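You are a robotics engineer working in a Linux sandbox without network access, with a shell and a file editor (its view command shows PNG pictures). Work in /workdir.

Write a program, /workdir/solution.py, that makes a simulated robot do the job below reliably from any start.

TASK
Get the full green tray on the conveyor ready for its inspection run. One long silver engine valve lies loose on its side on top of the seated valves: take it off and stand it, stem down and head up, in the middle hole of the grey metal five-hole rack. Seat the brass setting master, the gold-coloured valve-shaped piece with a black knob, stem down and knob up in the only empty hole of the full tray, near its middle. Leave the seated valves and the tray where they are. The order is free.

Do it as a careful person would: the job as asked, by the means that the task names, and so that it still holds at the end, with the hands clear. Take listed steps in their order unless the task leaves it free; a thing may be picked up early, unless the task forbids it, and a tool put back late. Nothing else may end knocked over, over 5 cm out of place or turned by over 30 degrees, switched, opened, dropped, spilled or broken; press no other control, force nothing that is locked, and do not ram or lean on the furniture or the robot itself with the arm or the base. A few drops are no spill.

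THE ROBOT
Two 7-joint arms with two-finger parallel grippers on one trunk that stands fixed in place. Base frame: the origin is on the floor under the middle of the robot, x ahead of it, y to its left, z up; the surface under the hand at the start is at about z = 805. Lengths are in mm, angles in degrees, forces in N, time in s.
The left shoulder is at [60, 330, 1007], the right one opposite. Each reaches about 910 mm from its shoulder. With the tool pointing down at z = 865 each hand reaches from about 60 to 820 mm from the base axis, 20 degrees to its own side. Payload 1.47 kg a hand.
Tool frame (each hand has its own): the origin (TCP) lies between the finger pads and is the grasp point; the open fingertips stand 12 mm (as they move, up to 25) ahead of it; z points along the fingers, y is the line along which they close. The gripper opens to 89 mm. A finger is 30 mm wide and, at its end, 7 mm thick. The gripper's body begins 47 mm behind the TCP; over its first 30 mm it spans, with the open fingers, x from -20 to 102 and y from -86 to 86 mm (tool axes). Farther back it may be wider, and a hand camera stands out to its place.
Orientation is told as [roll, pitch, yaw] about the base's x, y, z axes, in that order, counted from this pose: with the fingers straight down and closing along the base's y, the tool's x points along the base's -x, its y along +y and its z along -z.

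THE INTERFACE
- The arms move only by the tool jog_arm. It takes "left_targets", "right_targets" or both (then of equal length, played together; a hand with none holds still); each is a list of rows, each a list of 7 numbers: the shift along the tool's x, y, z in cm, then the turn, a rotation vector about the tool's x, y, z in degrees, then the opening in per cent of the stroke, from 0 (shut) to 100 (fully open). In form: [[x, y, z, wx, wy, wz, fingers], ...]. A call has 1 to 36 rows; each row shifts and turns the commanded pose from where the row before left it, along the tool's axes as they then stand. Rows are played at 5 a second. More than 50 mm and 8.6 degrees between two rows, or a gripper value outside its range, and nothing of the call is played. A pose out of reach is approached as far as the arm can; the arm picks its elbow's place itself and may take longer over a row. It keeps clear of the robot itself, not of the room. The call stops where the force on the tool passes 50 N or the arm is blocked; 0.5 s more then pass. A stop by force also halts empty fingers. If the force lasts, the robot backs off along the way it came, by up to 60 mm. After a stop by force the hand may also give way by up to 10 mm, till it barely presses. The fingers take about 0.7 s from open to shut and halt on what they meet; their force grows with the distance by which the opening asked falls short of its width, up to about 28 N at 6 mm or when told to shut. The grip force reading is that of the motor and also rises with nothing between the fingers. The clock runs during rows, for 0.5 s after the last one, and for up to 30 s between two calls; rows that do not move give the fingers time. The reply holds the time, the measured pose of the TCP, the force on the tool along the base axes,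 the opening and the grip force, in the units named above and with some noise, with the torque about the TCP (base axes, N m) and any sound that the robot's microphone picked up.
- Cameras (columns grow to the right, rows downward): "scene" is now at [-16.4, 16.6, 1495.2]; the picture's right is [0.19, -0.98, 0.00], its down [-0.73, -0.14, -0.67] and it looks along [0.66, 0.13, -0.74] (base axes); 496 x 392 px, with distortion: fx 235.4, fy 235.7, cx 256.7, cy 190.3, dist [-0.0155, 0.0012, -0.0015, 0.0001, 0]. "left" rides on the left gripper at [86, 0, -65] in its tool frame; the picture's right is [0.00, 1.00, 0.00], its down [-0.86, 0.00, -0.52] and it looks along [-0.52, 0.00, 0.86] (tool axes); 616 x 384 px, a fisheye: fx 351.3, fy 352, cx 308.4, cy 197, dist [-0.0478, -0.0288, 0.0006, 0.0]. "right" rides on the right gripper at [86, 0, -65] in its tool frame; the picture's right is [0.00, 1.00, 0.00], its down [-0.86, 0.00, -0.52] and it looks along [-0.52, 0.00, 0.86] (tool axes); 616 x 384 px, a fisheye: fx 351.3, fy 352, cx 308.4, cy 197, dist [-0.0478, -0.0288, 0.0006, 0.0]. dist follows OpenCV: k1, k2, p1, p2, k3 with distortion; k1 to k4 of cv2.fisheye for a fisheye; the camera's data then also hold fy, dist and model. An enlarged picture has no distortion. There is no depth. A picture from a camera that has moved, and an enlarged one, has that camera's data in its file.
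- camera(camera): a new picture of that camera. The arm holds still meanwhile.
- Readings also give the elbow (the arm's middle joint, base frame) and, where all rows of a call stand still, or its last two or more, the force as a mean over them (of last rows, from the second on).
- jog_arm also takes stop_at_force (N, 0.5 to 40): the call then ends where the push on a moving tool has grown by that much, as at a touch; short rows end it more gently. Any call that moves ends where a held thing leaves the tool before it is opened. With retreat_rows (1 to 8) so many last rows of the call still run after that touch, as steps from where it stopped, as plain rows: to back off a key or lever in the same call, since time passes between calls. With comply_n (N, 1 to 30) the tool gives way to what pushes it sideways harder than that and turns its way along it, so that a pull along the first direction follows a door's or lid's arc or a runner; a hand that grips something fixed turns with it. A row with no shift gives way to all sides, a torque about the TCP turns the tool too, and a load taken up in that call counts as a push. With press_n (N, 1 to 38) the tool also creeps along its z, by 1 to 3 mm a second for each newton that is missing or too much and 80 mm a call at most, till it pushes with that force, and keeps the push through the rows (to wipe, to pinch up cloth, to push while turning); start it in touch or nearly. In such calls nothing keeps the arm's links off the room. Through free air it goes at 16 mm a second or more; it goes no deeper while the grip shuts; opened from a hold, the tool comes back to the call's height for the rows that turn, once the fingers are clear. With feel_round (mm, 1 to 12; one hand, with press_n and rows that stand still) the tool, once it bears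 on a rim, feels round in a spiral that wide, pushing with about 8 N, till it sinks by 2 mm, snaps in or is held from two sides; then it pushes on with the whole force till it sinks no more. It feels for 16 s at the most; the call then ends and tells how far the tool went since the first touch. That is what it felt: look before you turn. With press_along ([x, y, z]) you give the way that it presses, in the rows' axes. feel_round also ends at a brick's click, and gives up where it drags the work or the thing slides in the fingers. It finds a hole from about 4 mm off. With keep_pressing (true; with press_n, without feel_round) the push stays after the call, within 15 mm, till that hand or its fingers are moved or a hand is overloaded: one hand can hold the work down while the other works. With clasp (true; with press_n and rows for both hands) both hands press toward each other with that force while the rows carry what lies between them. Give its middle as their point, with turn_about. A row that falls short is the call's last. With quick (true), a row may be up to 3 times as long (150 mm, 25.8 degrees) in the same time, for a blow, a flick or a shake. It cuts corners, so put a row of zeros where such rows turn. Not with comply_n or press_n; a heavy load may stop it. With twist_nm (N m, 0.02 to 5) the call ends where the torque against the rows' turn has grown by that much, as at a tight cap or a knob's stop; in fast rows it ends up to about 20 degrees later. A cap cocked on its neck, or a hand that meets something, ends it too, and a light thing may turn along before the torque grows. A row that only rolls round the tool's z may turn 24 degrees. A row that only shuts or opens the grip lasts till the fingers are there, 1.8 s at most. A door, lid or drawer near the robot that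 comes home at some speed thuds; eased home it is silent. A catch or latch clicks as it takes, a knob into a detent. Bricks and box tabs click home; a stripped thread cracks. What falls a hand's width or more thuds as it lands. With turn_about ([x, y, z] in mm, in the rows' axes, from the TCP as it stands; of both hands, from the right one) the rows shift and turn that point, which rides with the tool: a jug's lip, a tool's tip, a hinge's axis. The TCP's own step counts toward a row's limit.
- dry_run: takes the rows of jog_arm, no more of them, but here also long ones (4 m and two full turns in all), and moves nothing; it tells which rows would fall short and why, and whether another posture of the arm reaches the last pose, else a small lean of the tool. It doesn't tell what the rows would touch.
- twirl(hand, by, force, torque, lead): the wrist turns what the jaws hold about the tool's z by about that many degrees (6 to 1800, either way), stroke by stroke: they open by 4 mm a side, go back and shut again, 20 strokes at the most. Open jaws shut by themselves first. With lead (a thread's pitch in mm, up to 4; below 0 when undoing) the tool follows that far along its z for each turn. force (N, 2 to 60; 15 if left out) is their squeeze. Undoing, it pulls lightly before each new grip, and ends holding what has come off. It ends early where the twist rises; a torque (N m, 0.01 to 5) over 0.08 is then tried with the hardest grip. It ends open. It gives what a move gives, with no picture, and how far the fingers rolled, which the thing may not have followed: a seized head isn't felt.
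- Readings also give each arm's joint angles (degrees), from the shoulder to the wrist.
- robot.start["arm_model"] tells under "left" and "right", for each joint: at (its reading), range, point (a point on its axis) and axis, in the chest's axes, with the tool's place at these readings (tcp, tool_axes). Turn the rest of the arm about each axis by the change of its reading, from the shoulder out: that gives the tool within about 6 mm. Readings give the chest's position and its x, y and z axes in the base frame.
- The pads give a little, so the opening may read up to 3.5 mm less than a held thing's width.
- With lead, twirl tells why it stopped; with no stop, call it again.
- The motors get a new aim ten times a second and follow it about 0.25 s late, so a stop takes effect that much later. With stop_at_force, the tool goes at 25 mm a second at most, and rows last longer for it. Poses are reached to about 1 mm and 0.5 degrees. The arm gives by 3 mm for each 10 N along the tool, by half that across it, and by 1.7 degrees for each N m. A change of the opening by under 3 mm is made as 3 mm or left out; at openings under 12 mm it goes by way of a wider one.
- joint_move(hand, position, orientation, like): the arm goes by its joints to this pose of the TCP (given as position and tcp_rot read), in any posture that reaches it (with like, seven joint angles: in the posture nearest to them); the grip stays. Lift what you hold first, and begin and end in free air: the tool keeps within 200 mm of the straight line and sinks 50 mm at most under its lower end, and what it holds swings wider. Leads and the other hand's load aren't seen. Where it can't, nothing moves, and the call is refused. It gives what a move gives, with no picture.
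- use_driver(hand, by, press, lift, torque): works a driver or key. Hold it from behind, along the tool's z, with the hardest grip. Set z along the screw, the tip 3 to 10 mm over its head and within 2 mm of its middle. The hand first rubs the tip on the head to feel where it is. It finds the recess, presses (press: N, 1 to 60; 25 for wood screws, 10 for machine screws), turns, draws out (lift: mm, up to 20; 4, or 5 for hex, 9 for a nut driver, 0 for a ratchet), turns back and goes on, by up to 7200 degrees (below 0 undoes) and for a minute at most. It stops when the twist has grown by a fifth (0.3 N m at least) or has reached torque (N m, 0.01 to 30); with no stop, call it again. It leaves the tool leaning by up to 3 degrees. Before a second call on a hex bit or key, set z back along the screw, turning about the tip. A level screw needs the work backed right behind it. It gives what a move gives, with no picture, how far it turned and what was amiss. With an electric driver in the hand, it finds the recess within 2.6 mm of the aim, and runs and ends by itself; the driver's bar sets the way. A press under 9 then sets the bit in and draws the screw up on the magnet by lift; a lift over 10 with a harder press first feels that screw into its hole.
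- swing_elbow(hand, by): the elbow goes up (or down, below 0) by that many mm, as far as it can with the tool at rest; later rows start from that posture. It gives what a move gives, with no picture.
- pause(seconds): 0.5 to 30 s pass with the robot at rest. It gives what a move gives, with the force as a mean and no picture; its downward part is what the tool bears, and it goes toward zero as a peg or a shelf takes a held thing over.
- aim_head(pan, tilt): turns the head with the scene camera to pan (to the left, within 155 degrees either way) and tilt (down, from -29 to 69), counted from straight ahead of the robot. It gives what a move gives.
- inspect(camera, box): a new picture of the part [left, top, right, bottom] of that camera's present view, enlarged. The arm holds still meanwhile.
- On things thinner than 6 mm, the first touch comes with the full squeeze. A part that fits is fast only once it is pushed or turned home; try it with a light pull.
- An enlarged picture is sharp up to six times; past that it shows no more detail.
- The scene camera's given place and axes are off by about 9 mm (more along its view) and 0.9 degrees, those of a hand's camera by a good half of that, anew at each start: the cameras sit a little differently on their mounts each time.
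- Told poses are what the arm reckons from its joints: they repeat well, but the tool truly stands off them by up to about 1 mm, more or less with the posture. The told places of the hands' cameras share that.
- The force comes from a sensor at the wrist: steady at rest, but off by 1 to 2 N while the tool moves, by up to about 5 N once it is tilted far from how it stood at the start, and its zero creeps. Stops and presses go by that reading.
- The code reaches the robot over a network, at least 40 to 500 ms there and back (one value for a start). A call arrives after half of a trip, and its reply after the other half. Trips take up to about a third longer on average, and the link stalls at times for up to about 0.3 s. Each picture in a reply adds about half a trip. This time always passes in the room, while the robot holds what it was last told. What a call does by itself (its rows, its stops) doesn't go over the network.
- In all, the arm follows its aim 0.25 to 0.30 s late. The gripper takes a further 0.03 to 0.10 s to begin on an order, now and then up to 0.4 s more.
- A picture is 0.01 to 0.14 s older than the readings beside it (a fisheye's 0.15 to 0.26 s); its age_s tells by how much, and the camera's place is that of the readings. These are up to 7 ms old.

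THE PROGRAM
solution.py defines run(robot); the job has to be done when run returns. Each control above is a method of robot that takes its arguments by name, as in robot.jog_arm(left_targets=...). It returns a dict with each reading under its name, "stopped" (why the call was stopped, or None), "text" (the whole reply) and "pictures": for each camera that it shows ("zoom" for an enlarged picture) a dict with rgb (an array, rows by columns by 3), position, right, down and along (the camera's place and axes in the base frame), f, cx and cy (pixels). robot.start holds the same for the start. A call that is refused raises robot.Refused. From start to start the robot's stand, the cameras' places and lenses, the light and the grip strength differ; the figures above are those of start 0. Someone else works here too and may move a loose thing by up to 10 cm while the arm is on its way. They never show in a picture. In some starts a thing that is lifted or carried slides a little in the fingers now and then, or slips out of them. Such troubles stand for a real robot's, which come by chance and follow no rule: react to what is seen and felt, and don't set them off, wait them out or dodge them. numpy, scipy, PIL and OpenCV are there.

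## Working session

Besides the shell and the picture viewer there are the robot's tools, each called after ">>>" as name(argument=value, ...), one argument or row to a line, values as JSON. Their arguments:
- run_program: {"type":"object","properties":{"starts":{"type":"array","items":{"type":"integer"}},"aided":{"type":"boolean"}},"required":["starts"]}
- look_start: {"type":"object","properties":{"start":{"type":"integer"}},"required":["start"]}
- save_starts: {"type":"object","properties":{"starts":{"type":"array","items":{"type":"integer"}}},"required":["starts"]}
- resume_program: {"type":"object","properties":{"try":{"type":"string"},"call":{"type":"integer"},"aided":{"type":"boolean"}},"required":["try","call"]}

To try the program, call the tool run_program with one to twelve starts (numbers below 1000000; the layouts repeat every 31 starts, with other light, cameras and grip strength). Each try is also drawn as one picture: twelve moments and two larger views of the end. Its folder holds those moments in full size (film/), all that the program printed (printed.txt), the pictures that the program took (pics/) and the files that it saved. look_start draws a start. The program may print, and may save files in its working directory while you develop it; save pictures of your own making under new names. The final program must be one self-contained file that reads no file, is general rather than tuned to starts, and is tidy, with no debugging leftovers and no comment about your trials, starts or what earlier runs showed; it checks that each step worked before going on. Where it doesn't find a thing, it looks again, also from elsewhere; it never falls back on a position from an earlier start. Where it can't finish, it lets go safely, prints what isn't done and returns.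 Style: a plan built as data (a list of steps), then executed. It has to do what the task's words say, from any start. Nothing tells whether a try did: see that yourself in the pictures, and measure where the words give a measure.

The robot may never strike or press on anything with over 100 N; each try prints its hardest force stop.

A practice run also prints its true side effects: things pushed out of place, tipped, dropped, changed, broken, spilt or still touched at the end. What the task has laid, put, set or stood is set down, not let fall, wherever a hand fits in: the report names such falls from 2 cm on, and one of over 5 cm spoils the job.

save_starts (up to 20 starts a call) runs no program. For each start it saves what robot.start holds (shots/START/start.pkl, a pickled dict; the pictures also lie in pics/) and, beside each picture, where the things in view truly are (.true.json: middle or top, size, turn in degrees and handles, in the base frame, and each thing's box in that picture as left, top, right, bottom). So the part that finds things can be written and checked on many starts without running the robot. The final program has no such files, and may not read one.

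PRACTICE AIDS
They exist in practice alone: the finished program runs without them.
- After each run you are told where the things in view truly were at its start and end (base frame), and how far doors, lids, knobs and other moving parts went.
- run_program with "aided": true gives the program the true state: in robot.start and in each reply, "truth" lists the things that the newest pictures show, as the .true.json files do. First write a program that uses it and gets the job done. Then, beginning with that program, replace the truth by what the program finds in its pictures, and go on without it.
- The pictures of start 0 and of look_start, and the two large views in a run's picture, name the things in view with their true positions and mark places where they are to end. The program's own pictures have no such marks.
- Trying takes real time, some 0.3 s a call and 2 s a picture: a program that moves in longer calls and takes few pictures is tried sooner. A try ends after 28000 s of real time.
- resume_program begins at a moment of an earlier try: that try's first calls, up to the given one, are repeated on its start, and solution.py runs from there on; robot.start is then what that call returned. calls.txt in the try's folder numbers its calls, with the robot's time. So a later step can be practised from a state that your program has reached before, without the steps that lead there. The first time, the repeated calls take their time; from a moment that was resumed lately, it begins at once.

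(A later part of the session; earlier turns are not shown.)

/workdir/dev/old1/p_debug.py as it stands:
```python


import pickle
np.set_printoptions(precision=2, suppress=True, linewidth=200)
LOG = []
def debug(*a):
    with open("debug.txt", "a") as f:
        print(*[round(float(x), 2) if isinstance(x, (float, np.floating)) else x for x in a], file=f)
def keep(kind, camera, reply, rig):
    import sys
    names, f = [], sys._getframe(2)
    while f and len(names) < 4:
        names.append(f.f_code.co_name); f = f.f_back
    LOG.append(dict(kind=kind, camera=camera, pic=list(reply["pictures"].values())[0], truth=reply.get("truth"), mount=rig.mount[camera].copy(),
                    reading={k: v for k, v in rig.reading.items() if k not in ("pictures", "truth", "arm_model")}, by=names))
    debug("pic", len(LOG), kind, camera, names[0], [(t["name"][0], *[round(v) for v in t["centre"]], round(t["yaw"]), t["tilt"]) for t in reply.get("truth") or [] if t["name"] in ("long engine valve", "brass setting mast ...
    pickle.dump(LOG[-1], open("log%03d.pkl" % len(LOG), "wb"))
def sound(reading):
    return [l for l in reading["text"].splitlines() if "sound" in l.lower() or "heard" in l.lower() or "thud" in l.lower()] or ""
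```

View /workdir/pics/s.png

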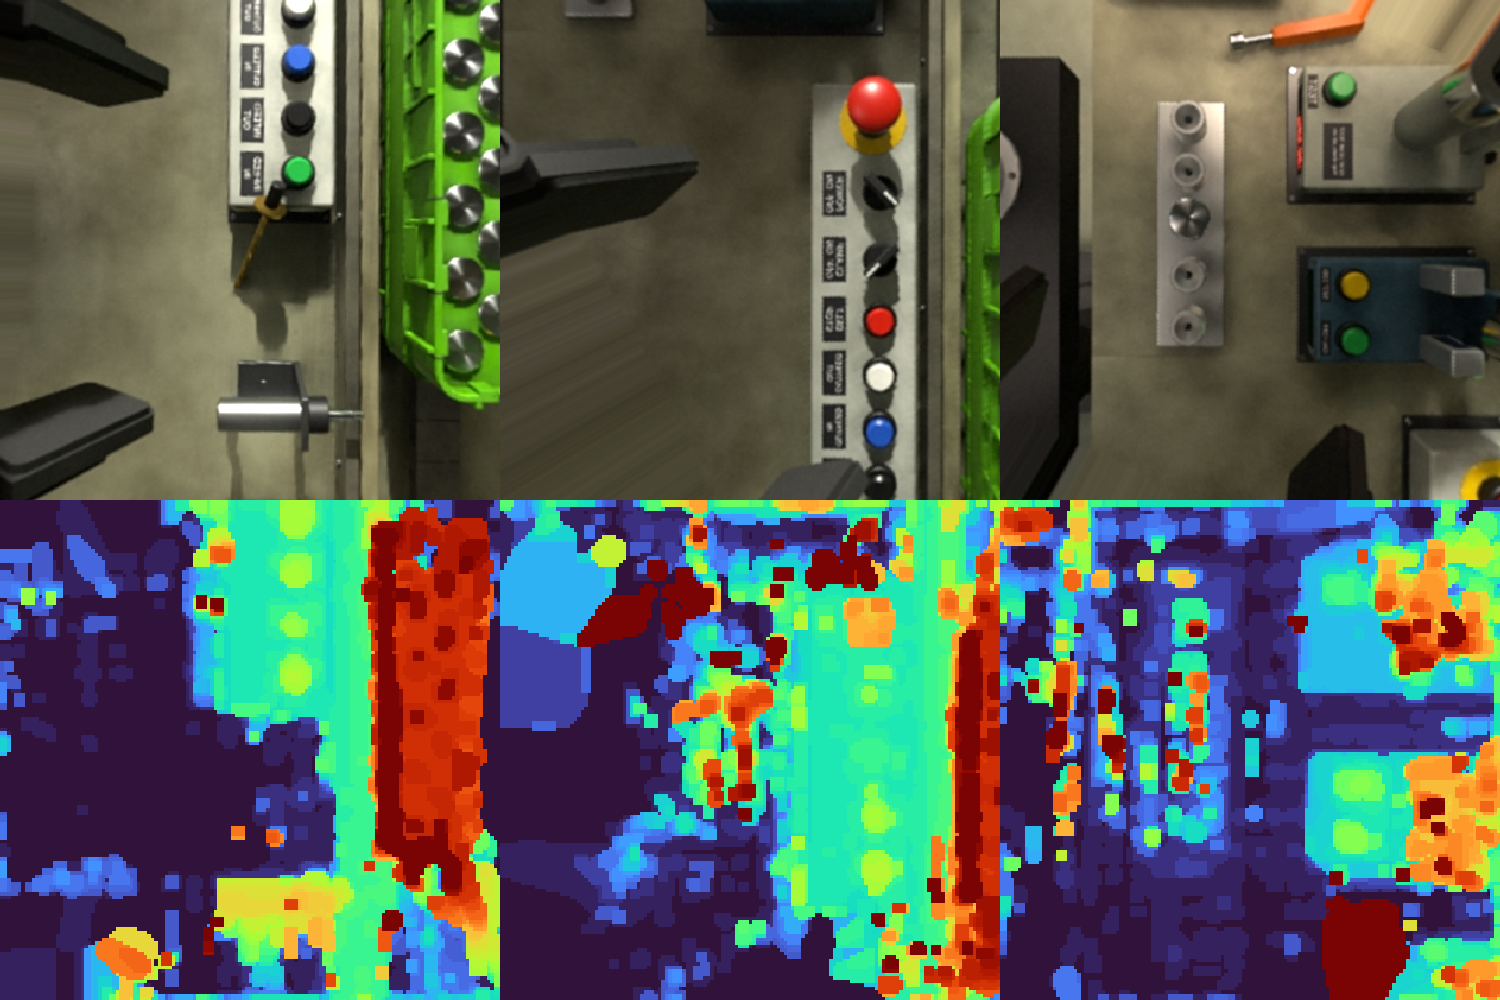

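```bash
cd /workdir/dev; ls -la; wc -l p_*.py; cat build.py
```

```text
total 264
drwxr-xr-x 5 agent agent  4096 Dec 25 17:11 .
drwxr-xr-x 7 agent agent  4096 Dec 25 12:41 ..
-rw-r--r-- 1 agent agent  2738 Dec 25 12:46 base.py
-rwxr-xr-x 1 agent agent   363 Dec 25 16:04 brief.sh
-rw-r--r-- 1 agent agent   485 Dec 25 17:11 build.py
-rwxr-xr-x 1 agent agent   343 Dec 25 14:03 dbg.sh
-rw-r--r-- 1 agent agent   687 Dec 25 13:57 fk.py
-rw-r--r-- 1 agent agent   995 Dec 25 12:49 geo.py
-rw-r--r-- 1 agent agent   293 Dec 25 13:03 m7.pkl
drwxr-xr-x 2 agent agent  4096 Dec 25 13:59 old1
drwxr-xr-x 2 agent agent  4096 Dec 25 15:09 old2
drwxr-xr-x 2 agent agent  4096 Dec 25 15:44 old3
-rw-r--r-- 1 agent agent  1825 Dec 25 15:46 p_debug.py
-rw-r--r-- 1 agent agent  8071 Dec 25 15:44 p_geom.py
-rw-r--r-- 1 agent agent 31869 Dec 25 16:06 p_job.py
-rw-r--r-- 1 agent agent 14582 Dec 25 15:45 p_outline.py
-rw-r--r-- 1 agent agent  3833 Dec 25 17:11 p_relief.py
-rw-r--r-- 1 agent agent  9491 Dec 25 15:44 p_robot.py
-rw-r--r-- 1 agent agent  6053 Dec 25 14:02 p_tray.py
-rw-r--r-- 1 agent agent  1927 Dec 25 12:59 probe.py
-rw-r--r-- 1 agent agent   624 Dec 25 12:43 sheet.py
-rwxr-xr-x 1 agent agent   341 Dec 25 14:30 sl.sh
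-rw-r--r-- 1 agent agent   513 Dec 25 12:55 t1.py
-rw-r--r-- 1 agent agent  1012 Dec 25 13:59 t10.py
-rw-r--r-- 1 agent agent   827 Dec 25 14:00 t11.py
-rw-r--r-- 1 agent agent   478 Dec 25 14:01 t12.py
-rw-r--r-- 1 agent agent   326 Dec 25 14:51 t13.py
-rw-r--r-- 1 agent agent  1460 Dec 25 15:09 t14.py
-rw-r--r-- 1 agent agent   918 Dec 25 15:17 t15.py
-rw-r--r-- 1 agent agent   708 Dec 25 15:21 t16.py
-rw-r--r-- 1 agent agent  1214 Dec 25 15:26 t17.py
-rw-r--r-- 1 agent agent   798 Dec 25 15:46 t18.py
-rw-r--r-- 1 agent agent   449 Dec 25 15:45 t19.py
-rw-r--r-- 1 agent agent   842 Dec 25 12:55 t2.py
-rw-r--r-- 1 agent agent   854 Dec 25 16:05 t20.py
-rw-r--r-- 1 agent agent   804 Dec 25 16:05 t21.py
-rw-r--r-- 1 agent agent  1198 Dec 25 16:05 t22.py
-rw-r--r-- 1 agent agent  2143 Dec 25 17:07 t23.py
-rw-r--r-- 1 agent agent  2488 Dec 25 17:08 t24.py
-rw-r--r-- 1 agent agent   636 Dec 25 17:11 t25.py
-rw-r--r-- 1 agent agent   923 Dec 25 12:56 t3.py
-rw-r--r-- 1 agent agent   998 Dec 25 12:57 t4.py
-rw-r--r-- 1 agent agent   577 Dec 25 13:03 t5.py
-rw-r--r-- 1 agent agent  1174 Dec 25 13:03 t6.py
-rw-r--r-- 1 agent agent  2186 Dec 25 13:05 t7.py
-rw-r--r-- 1 agent agent   862 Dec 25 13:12 t8.py
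-rw-r--r-- 1 agent agent   509 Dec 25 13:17 t9.py
-rw-r--r-- 1 agent agent  1512 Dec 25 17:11 util.py
-rw-r--r-- 1 agent agent   155 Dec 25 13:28 v1.py
-rw-r--r-- 1 agent agent  1267 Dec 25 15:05 x_deep.py
-rw-r--r-- 1 agent agent  1877 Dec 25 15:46 x_drop.py
-rw-r--r-- 1 agent agent   624 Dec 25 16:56 x_probe.py
   25 p_debug.py
  201 p_geom.py
  631 p_job.py
  294 p_outline.py
   68 p_relief.py
  190 p_robot.py
  128 p_tray.py
 1537 total
import sys,re
parts=['geom','outline','tray','relief','robot','job']
src=''.join(open(f'/workdir/dev/p_{n}.py').read() for n in parts)
if 'final' in sys.argv:
    src=''.join(l for l in src.splitlines(True) if not re.match(r'\s*(debug|debug_play|keep)\(',l))
else:
    src+=open('/workdir/dev/p_debug.py').read()
    for a in sys.argv[1:]: src+=open(f'/workdir/dev/{a}').read()
compile(src,'s','exec'); open('/workdir/solution.py','w').write(src); print(len(src.splitlines()),'lines')
```

```bash
cd /workdir/dev; cat p_geom.py p_outline.py
```

```text
"""Stands the loose engine valve in the rack's middle hole and seats the brass master in the tray.

The left hand does the handling. The right hand's camera watches each stem over its hole.
Lengths are in mm and angles in degrees, in the base frame unless said otherwise.
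"""
import copy
from collections import namedtuple
from itertools import product

import cv2
import numpy as np
from scipy import fft, ndimage, optimize
from scipy.spatial import cKDTree
from scipy.spatial.transform import Rotation

# The robot
WORKER, WATCHER = "left", "right"
SHOULDER = {"left": np.array([60.0, 330.0, 1007.0]), "right": np.array([60.0, -330.0, 1007.0])}
UP = np.array([0.0, 0.0, 1.0])
TOOL_DOWN = np.diag([-1.0, 1.0, -1.0])
WRIST_BEHIND, WRIST_ASIDE = 247.0, 76.0
EASY_REACH, FULL_REACH, NEAREST_REACH = 618.0, 641.0, 240.0     # from the shoulder to the wrist
STROKE = 88.8
LENS_AT = np.array([86.0, 0.0, -65.0])
LENS_AXES = np.array([[0, 1, 0], [-0.8557, 0, -0.5175], [-0.5175, 0, 0.8557]]).T
FINGER_REACH = 25.0      # from the TCP to the tips of nearly shut fingers
FINGER_EDGES = [[(11, 44.4, 11.2), (-11, 44.4, 11.2)], [(-14.6, 44.4, 6), (-14.6, 44.4, -20)],
                [(14.2, 47, 10.6), (14.2, 50.6, 10.6)]]     # of an open finger, as its camera sees it
HAND_CORNERS = np.array([(x, side * y, z) for side in (1, -1) for x, y, z in [
    (-15, 30, -20), (15, 30, -20), (-20, 70, -47), (26, 70, -47), (102, 16, -52), (72, 16, -68),
    (-45, 45, -150), (45, 45, -150), (-55, 55, -280), (55, 55, -280)]], float)
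HAND_BALLS = np.array([(0, 0, 0, 50), (0, 0, -60, 80), (86, 0, -65, 35), (0, 0, -150, 60), (0, 0, -250, 85)], float)

# The things
BENCH_Z = 805.0
TRAY_Z = BENCH_Z + 124    # the seated heads' rims
TRAY_DEPTH = 99.0        # how far the master's tip goes down below them
HEAD_SPACING = 33.1
HEAD_RADIUS, STEM_RADIUS, KNOB_RADIUS = 13.6, 2.5, 5.9
RACK_HEIGHT, RACK_DEPTH = 43.0, 35.0
POST_SPACING, POST_RADIUS, FUNNEL_RADIUS = 45.0, 14.5, 11.5

# Contrasts below which an edge counts as faint
PART_EDGE, RACK_EDGE = 0.03, 0.012


class Trouble(Exception):
    """A step did not work."""


class Slip(Trouble):
    """The held part fell out of the fingers."""


# ---------------------------------------------------------------- geometry

def unit(v):
    v = np.asarray(v, float)
    return v / np.linalg.norm(v, axis=-1, keepdims=True)


def turn(vector):
    """Rotation matrix of a rotation vector in degrees."""
    return Rotation.from_rotvec(np.radians(vector)).as_matrix()


def turn_of(matrix):
    return np.degrees(Rotation.from_matrix(matrix).as_rotvec())


def turn_between(a, b):
    """The shortest rotation vector that takes direction a to direction b."""
    axis = np.cross(a, b)
    size = np.linalg.norm(axis)
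    return axis / max(size, 1e-9) * np.degrees(np.arctan2(size, np.dot(a, b)))


def level(heading):
    angle = np.radians(heading)
    return np.stack([np.cos(angle), np.sin(angle), 0 * angle], -1)


def slanted(bearing, slant):
    """The direction that leans from straight up by slant, toward a bearing."""
    return np.cos(np.radians(slant)) * UP + np.sin(np.radians(slant)) * level(bearing)


def angle_between(a, b):
    return float(np.linalg.norm(turn_between(a, b)))


def heading_of(v):
    return float(np.degrees(np.arctan2(v[1], v[0])))


def at_height(point, z):
    return np.array([point[0], point[1], z], float)


class Pose:
    """A frame: its origin p and its axes R (as columns)."""

    def __init__(self, p, R):
        self.p, self.R = np.array(p, float), np.array(R, float)

    @staticmethod
    def leaning(p, yaw, lean=0.0, toward=0.0):
        """Tool down and turned by yaw, then its fingers swung by lean toward a heading."""
        return Pose(p, turn(lean * level(toward - 90)) @ turn(yaw * UP) @ TOOL_DOWN)

    def swing_and_yaw(self):
        swing = turn_between(-UP, self.R[:, 2])
        return swing, heading_of(-turn(-swing) @ self.R[:, 0])

    def shifted(self, by):
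        return Pose(self.p + by, self.R)

    def to_base(self, points):
        return np.asarray(points) @ self.R.T + self.p

    def to_own(self, points):
        return (np.asarray(points) - self.p) @ self.R

    def gap(self, other):
        return np.linalg.norm(self.p - other.p), np.linalg.norm(turn_of(self.R.T @ other.R))


class View:
    """A picture with its camera. mount = the camera's true shift and turn from its told place.

    whole = the view of which it is an enlarged part."""

    def __init__(self, picture, mount=np.zeros(6), whole=None):
        self.rgb = picture["rgb"]
        self.focal = np.array([picture["f"], picture.get("fy", picture["f"])])
        self.centre = np.array([picture["cx"], picture["cy"]])
        self.fisheye = self.ignores_fingers = picture.get("model") == "fisheye"
        self.whole = whole
        self.dist = np.array(picture.get("dist", np.zeros(5)), float)
        axes = np.column_stack([picture["right"], picture["down"], picture["along"]])
        self.told = Pose(picture["position"], Rotation.from_matrix(axes).as_matrix())
        self.size = np.array(self.rgb.shape[1::-1])
        self.backdrop = []      # pictures of what lies behind the thing that is looked for
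        self.fields = {}        # edge fields, kept once they are worked out
        self.remount(mount)

    def remount(self, mount):
        self.eye = Pose(self.told.to_base(mount[:3]), self.told.R @ turn(mount[3:]))

    def bend(self, slope):
        """Distance from the picture's centre, in focal lengths, of a ray with this slope."""
        k = self.dist
        if self.fisheye:
            a = np.arctan(slope)
            return a * (1 + k[0] * a ** 2 + k[1] * a ** 4 + k[2] * a ** 6)
        return slope * (1 + k[0] * slope ** 2 + k[1] * slope ** 4)

    def project(self, points):
        q = self.eye.to_own(points)
        flat = q[..., :2] / np.maximum(q[..., 2:], 1e-3)
        slope = np.linalg.norm(flat, axis=-1, keepdims=True) + 1e-12
        return flat * self.bend(np.minimum(slope, 4.0)) / slope * self.focal + self.centre

    def rays(self, pixels):
        flat = (np.asarray(pixels, float) - self.centre) / self.focal
        radius = np.linalg.norm(flat, axis=-1, keepdims=True) + 1e-12
        slopes = np.tan(np.linspace(0, 1.3, 2000))
        flat = flat * np.interp(radius, self.bend(slopes), slopes) / radius
        return unit(np.concatenate([flat, np.ones_like(radius)], -1)) @ self.eye.R.T

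    def on_level(self, pixels, z):
        rays = self.rays(pixels)
        return self.eye.p + rays * (z - self.eye.p[2]) / rays[..., 2:]

    def shows(self, points):
        """Whether the points are in the picture, and clear of where a hand's open fingers show."""
        pixels = self.project(points)
        inside = np.all((pixels >= 3) & (pixels <= self.size - 4), axis=-1)
        across, down = np.moveaxis(np.abs((pixels - [self.centre[0], 0])), -1, 0)
        fingers = (across > 95) & (across < 175 + 0.7 * (down - 245)) & (down > 245)
        return inside & (self.whole.shows(points) if self.whole else ~(fingers & self.ignores_fingers))

    def sample(self, points, image=None):
        """The picture's values at a 2-D array of points in the room."""
        pixels = self.project(points).astype(np.float32)
        image = self.rgb.astype(np.float32) if image is None else image
        return cv2.remap(image, pixels, None, cv2.INTER_LINEAR, borderMode=cv2.BORDER_REPLICATE)

    def against(self, others, z):
        """This view, with other views of the level z, each taken so far aside, as its backdrop."""
        view = copy.copy(self)
        points = self.on_level(np.dstack(np.meshgrid(*map(np.arange, self.size))), z)
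        view.backdrop, view.fields = [other.sample(points + aside) for other, aside in others], {}
        return view


def level_grid(centre, reach, step):
    """Points of a level square about centre; rows run along y, columns along x."""
    ticks = np.arange(-reach, reach + step / 2, step)
    x, y = np.meshgrid(ticks, ticks)
    return np.asarray(centre, float) + np.stack([x, y, 0 * x], -1)


# ---------------------------------------------------------------- matching outlines to pictures

def greenness(rgb):
    """About 0.55 on the tray's plastic, in light or shade, and 0 on metal."""
    r, g, b = np.moveaxis(cv2.GaussianBlur(rgb.astype(np.float32), (0, 0), 0.7), -1, 0)
    return (g - 0.5 * (r + b)) / (g + 8)


def edge_field(rgb, blur, faint):
    """Per pixel, the doubled angle of the edge's normal as a vector; its length says how clear it is."""
    image = np.log(cv2.GaussianBlur(rgb.astype(np.float32), (0, 0), blur) + 12)
    grey = image.mean(2, keepdims=True)
    image = 0.6 * grey + 1.5 * (image - grey)
    gx, gy = (cv2.Sobel(image, cv2.CV_32F, *order) * blur / 8 for order in ((1, 0), (0, 1)))
    xx, yy, xy = (gx * gx).sum(2), (gy * gy).sum(2), (gx * gy).sum(2)
    return np.dstack([xx - yy, 2 * xy]) / (xx + yy + faint ** 2)[..., None]


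def own_edges(view, blur, faint, warp=lambda image: image):
    """The edge field of a view's picture, less that of its backdrop."""
    field, *behind = [edge_field(warp(image), blur, faint) for image in (view.rgb, *view.backdrop)]
    return field - np.median(behind, 0) if behind else field


def soft_edges(view, pixels, faint):
    """A view's own edges, spread over about so many pixels."""
    pixels = 1.15 ** round(np.log(pixels) / np.log(1.15))
    if (pixels, faint) not in view.fields:
        field = own_edges(view, max(0.9, 0.4 * pixels), faint)
        view.fields[pixels, faint] = cv2.GaussianBlur(field, (0, 0), 0.6 * pixels)
    return view.fields[pixels, faint]


def doubled_normal(dx, dy):
    return np.stack([dy * dy - dx * dx, -2 * dx * dy], -1) / (dx * dx + dy * dy + 1e-12)[..., None]


def agreement(view, field, points, tangents):
    """How well each point of each outline lies on an edge that runs its way (-1 to 1)."""
    pixels = view.project(points)
    step = view.project(points + 0.1 * tangents) - pixels
    found = cv2.remap(field, pixels.astype(np.float32), None, cv2.INTER_LINEAR)
    return (found * doubled_normal(step[..., 0], step[..., 1])).sum(-1)


def fit_outline(views, outline, near, spans, faint, exposed=lambda points, eye: True):
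    """The numbers x within +-spans for which outline(x, eye) best lies on the views' edges.

    Only exposed points count. Returns x and the mean agreement in the view that agrees least."""
    spans = np.array(spans, float)
    best = np.zeros(len(spans))
    shown = []
    for view in views:
        points = outline(best[None], view.eye.p)[0][0]
        shown.append(view.shows(points) & exposed(points, view.eye.p))
        if view.shows(points).mean() < 0.4 or shown[-1].sum() < 10:
            return best, 0.0
    for size, reach, crowd in ((1.0, spans, 50), (0.3, np.minimum(spans, 3.5), 30)):
        fields = [soft_edges(view, size * view.focal[0] / np.linalg.norm(near - view.eye.p), faint) for view in views]

        def scores(x):
            return [agreement(view, field, *outline(x, view.eye.p))[:, mask].mean(1)
                    for view, field, mask in zip(views, fields, shown)]

        best = optimize.differential_evolution(
            lambda x: -np.mean(scores(x.T), 0), np.column_stack([best - reach, best + reach]), x0=best,
            popsize=crowd, maxiter=28, tol=0, mutation=(0.3, 0.9), recombination=0.9, polish=False,
            vectorized=True, updating="deferred", seed=1).x
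    return best, float(np.min(scores(best[None])))


def spot(view, grid, pattern_at, headings, faint, allowed, count):
    """The places on a level grid where pattern_at(heading) fits best: [(place, heading, score)].

    A pattern holds edge points, their tangents and weights (below 0 where no edge should be),
    and points of its body, which cannot be green."""
    step = grid[0, 1, 0] - grid[0, 0, 0]
    shape = (fft.next_fast_len(len(grid) + int(110 / step)),) * 2
    field = own_edges(view, 0.8, faint, lambda image: view.sample(grid, image.astype(np.float32)))
    field = cv2.GaussianBlur(field * view.shows(grid)[..., None], (0, 0), 0.6)
    edges = fft.fft2(field[..., 0] + 1j * field[..., 1], shape)
    green = fft.fft2(np.clip((view.sample(grid, greenness(view.rgb)) - 0.3) * 6, 0, 1), shape)

    def kernel(points, values):
        cells = np.round(points[:, :2] / step).astype(int)
        image = np.zeros(shape, np.complex64)
        np.add.at(image, (cells[:, 1], cells[:, 0]), values)
        return fft.fft2(image).conj()

    maps = []
    for heading in headings:
        points, tangents, weights, body = pattern_at(heading)
        match = edges * kernel(points, weights * (doubled_normal(*tangents.T[:2]) @ [1, 1j]))
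        match -= green * kernel(body, 1.5 / len(body))
        maps.append(fft.ifft2(match).real[:len(grid), :len(grid)].copy())
    score = np.max(maps, 0) * allowed
    peaks = np.argwhere((score == ndimage.maximum_filter(score, 11)) & (score > 0))
    peaks = sorted(peaks, key=lambda cell: -score[tuple(cell)])[:count]
    return [(grid[i, j], headings[np.argmax([m[i, j] for m in maps])], score[i, j]) for i, j in peaks]


class Part:
    """A valve-shaped part. Its profile gives radii along the axis, from the head's face to the tip."""

    def __init__(self, name, profile, knob, brass):
        self.name, self.knob, self.brass = name, knob, brass
        along, radius = np.array(profile, float).T
        self.length = along[-1]
        self.hold = -knob / 2 if knob else 38.0     # where along it the fingers hold it to stand it up
        s = np.r_[np.arange(3.0, 12.0, 1.5), np.arange(12.0, self.length, 3.0)]
        r = np.interp(s, along, radius)
        slope = np.interp(s + 0.5, along, radius) - np.interp(s - 0.5, along, radius)
        self.sides = np.column_stack([s, r, slope])
        self.rings = [(0.0, HEAD_RADIUS, -1, 16), (2.0, HEAD_RADIUS, 1, 12), (self.length, radius[-1], 1, 6)]
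        if knob:
            self.sides = np.vstack([self.sides, [(s, KNOB_RADIUS, 0) for s in np.arange(2 - knob, -2, 3.0)]])
            self.rings.append((-knob, KNOB_RADIUS, -1, 8))

    def outline(self, face, axis, eye):
        """Points and tangents of the silhouettes seen from eye, for n faces and axes (n x 3)."""
        ahead = ((eye - face) * axis).sum(1, keepdims=True)
        toward = eye - face - ahead * axis
        distance = np.linalg.norm(toward, axis=1, keepdims=True)
        toward = toward / distance
        frame = np.stack([axis, toward, np.cross(axis, toward)], 1)
        points, tangents = [], []
        s, r, slope = self.sides.T
        cos = np.clip((r + slope * (ahead - s)) / distance, -1, 1)
        for sin in (np.sqrt(1 - cos ** 2), -np.sqrt(1 - cos ** 2)):
            points.append(np.stack([s + 0 * cos, r * cos, r * sin], -1))
            tangents.append(np.stack([1 + 0 * cos, slope * cos, slope * sin], -1))
        for s, r, facing, count in self.rings:
            half = np.arcsin(np.linspace(-0.97, 0.97, count))
            cos = np.where((ahead - s) * facing > 0, -1, 1) * np.cos(half)
            sin = np.sin(half) + 0 * cos
            points.append(np.stack([s + 0 * cos, r * cos, r * sin], -1))
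            tangents.append(np.stack([0 * cos, -sin, cos], -1))
        return face[:, None] + np.hstack(points) @ frame, np.hstack(tangents) @ frame

    def lying(self, middle, heading):
        """The part at rest on a level top, its middle over this point of the top."""
        slope = np.arctan((HEAD_RADIUS - STEM_RADIUS) / (self.length - 2))
        axis = np.cos(slope) * level(heading) - np.sin(slope) * UP
        return Lie(self, middle - level(heading) * self.length / 2 + (HEAD_RADIUS + 0.3) * UP, axis)

    def pattern(self, heading):
        """The lying part from above; its stem's edges must not run on past its ends, nor beside it."""
        lie = self.lying(np.zeros(3), heading)
        points, tangents = (a[0] for a in self.outline(lie.face[None], lie.axis[None], 3000 * UP))
        side = level(heading + 90)
        beyond = lie.at(np.r_[-self.knob - np.arange(4, 25, 2), self.length + np.arange(4, 25, 2)])
        beside = lie.at(np.arange(20, self.length, 8))
        bare = np.vstack([row + offset * side for row, gap in ((beyond, STEM_RADIUS), (beside, 9))
                          for offset in (-gap, gap)])
        weights = np.r_[np.full(len(points), 1 / len(points)), np.full(len(bare), -0.6 / len(bare))]
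        tangents = np.vstack([tangents, np.tile(lie.axis, (len(bare), 1))])
        return np.vstack([points, bare]), tangents, weights, lie.at(np.arange(2, self.length - 4, 1.5))


class Lie:
    """Where a part is: the middle of its head's face, and the direction to its tip."""

    def __init__(self, part, face, axis):
        self.part, self.face, self.axis = part, np.array(face, float), unit(axis)

    def at(self, s):
        return self.face + np.multiply.outer(s, self.axis)

    @property
    def tip(self):
        return self.at(self.part.length)

    @property
    def ends(self):
        return self.at([-self.part.knob, self.part.length])

    @property
    def middle(self):
        return self.at(self.part.length / 2)

    @property
    def is_steep(self):
        return self.axis[2] < -0.8

    def within(self, pose):
        return Lie(self.part, pose.to_own(self.face), self.axis @ pose.R)

    def carried_by(self, pose):
        return Lie(self.part, pose.to_base(self.face), pose.R @ self.axis)

    def is_brass(self, view):
        """Whether the stem is much yellower than a grey thing would be."""
        r, _, b = np.median(view.sample(self.at(np.arange(4.0, self.part.length - 4))[None])[0], axis=0)
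        debug("colour", self.part.name, r, b, (r - b) / (r + b + 8))
        return (r - b) / (r + b + 8) > 0.29

    def hides(self, grid, view, margin):
        """Which points of a level grid lie behind the part in this view, or within a margin of that."""
        rim = self.part.outline(self.face[None], self.axis[None], view.eye.p)[0][0]
        body = view.on_level(view.project(np.vstack([rim, self.at(np.arange(-self.part.knob, 12))])), grid[0, 0, 2])
        return np.isfinite(cKDTree(body).query(grid, distance_upper_bound=margin)[0])

    def behind_head(self, points, eye):
        centre = self.at(1.0)
        beyond, ahead = (points - centre) @ self.axis, (eye - centre) @ self.axis
        crossing = points + (eye - points) * (beyond / (beyond - ahead + 1e-9))[:, None]
        return (beyond * ahead < 0) & (np.linalg.norm(crossing - centre, axis=1) < HEAD_RADIUS - 2)

    def refined(self, views, side, spans, hidden=(-99, -99)):
        """The best fit near this one, and its agreement.

        spans: how far off it may be along its axis; its head to that side, and across; its tip likewise.
        The side may be given for each of the two. hidden: the stretch of its length that does not show."""
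        at_head, at_tip = (np.array([self.axis, unit(way), unit(np.cross(self.axis, way))])
                           for way in np.broadcast_to(side, (2, 3)))

        def moved(x):
            face = self.face + x[:, :3] @ at_head
            return face, unit(self.tip + x[:, [0, 3, 4]] @ at_tip - face)

        def exposed(points, eye):
            s = (points - self.face) @ self.axis
            return ((s < hidden[0]) | (s > hidden[1])) & ~self.behind_head(points, eye)

        x, score = fit_outline(views, lambda x, eye: self.part.outline(*moved(x), eye),
                               self.middle, spans, PART_EDGE, exposed)
        face, axis = moved(x[None])
        return Lie(self.part, face[0], axis[0]), score

    def sightlines(self, view):
        return view.eye.p - [self.face, self.tip]


class Seat:
    """A funnelled hole, known by like marks at offsets from its mouth, of which at least so many must show.

    A mark is made of level circles: (depth under the mouth, radius)."""

    def __init__(self, mouth, offsets, circles, depth, faint, needed):
        self.mouth, self.offsets, self.circles = np.array(mouth, float), offsets, circles
        self.depth, self.faint, self.needed = depth, faint, needed
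        self.in_doubt = False

    @property
    def centres(self):
        return self.mouth + self.offsets

    def holds(self, lie):
        return bool(lie) and np.linalg.norm((lie.tip - self.mouth)[:2]) < 10

    def fitted(self, view):
        """The shift and turn (mm in 100) that best lay the marks on this view, and each mark's agreement."""
        spokes = level(np.arange(0, 360, 15.0))
        points = np.vstack([offset - sunk * UP + radius * spokes
                            for offset in self.offsets for sunk, radius in self.circles])
        tangents = np.tile(np.cross(UP, spokes), (len(points) // len(spokes), 1))

        def outline(x, eye):
            swing = np.cross(UP, points) * x[:, 3, None, None] / 100
            return self.mouth + x[:, None, :3] + points + swing, tangents

        x, _ = fit_outline([view], outline, self.mouth, [8, 8, 0.01, 5], self.faint)
        field = cv2.GaussianBlur(edge_field(view.rgb, 1.0, self.faint), (0, 0), 1.0)
        return x, agreement(view, field, *outline(x[None], None)).reshape(len(self.offsets), -1).mean(1)

    def confirm(self, views):
        """Says whether the views show the seat within some mm. If so, brings it and them into agreement."""
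        shifts, marks = map(np.array, zip(*map(self.fitted, views)))
        debug("seat", self.mouth, shifts.round(1).tolist(), marks.round(2).tolist())
        self.in_doubt = marks.mean(1).min() < 0.25 or (marks.max(0) > 0.3).sum() < self.needed
        if not self.in_doubt:
            x = shifts.mean(0)
            self.mouth, self.offsets = self.mouth + x[:3], self.offsets @ turn(np.degrees(x[3] / 100) * UP).T
            for view, shift in zip(views, shifts):
                view.eye = view.eye.shifted((x - shift)[:3])
        return not self.in_doubt


def rack_seat(mouth, heading):
    posts = np.outer(np.arange(-2, 3), POST_SPACING * level(heading))
    return Seat(mouth, posts, [(0, FUNNEL_RADIUS), (0, POST_RADIUS), (8, 3.75)], RACK_DEPTH, RACK_EDGE, 5)


def rack_pattern(heading):
    spokes = level(np.arange(0, 360, 15.0))
    rims = np.vstack([post + radius * spokes for post in rack_seat(np.zeros(3), heading).offsets
                      for radius in (FUNNEL_RADIUS, POST_RADIUS)])
    return rims, np.resize(np.cross(UP, spokes), rims.shape), np.full(len(rims), 1 / len(rims)), rims


VALVE = Part("long valve", [(2, 13.5), (3.5, 11), (7.5, 6), (12, 3.5), (18, 2.6), (110, 2.5)], 0.0, False)
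MASTER = Part("brass master", [(2.2, 13.5), (7.5, 4.5), (12, 2.5), (100, 2.5)], 22.0, True)
```

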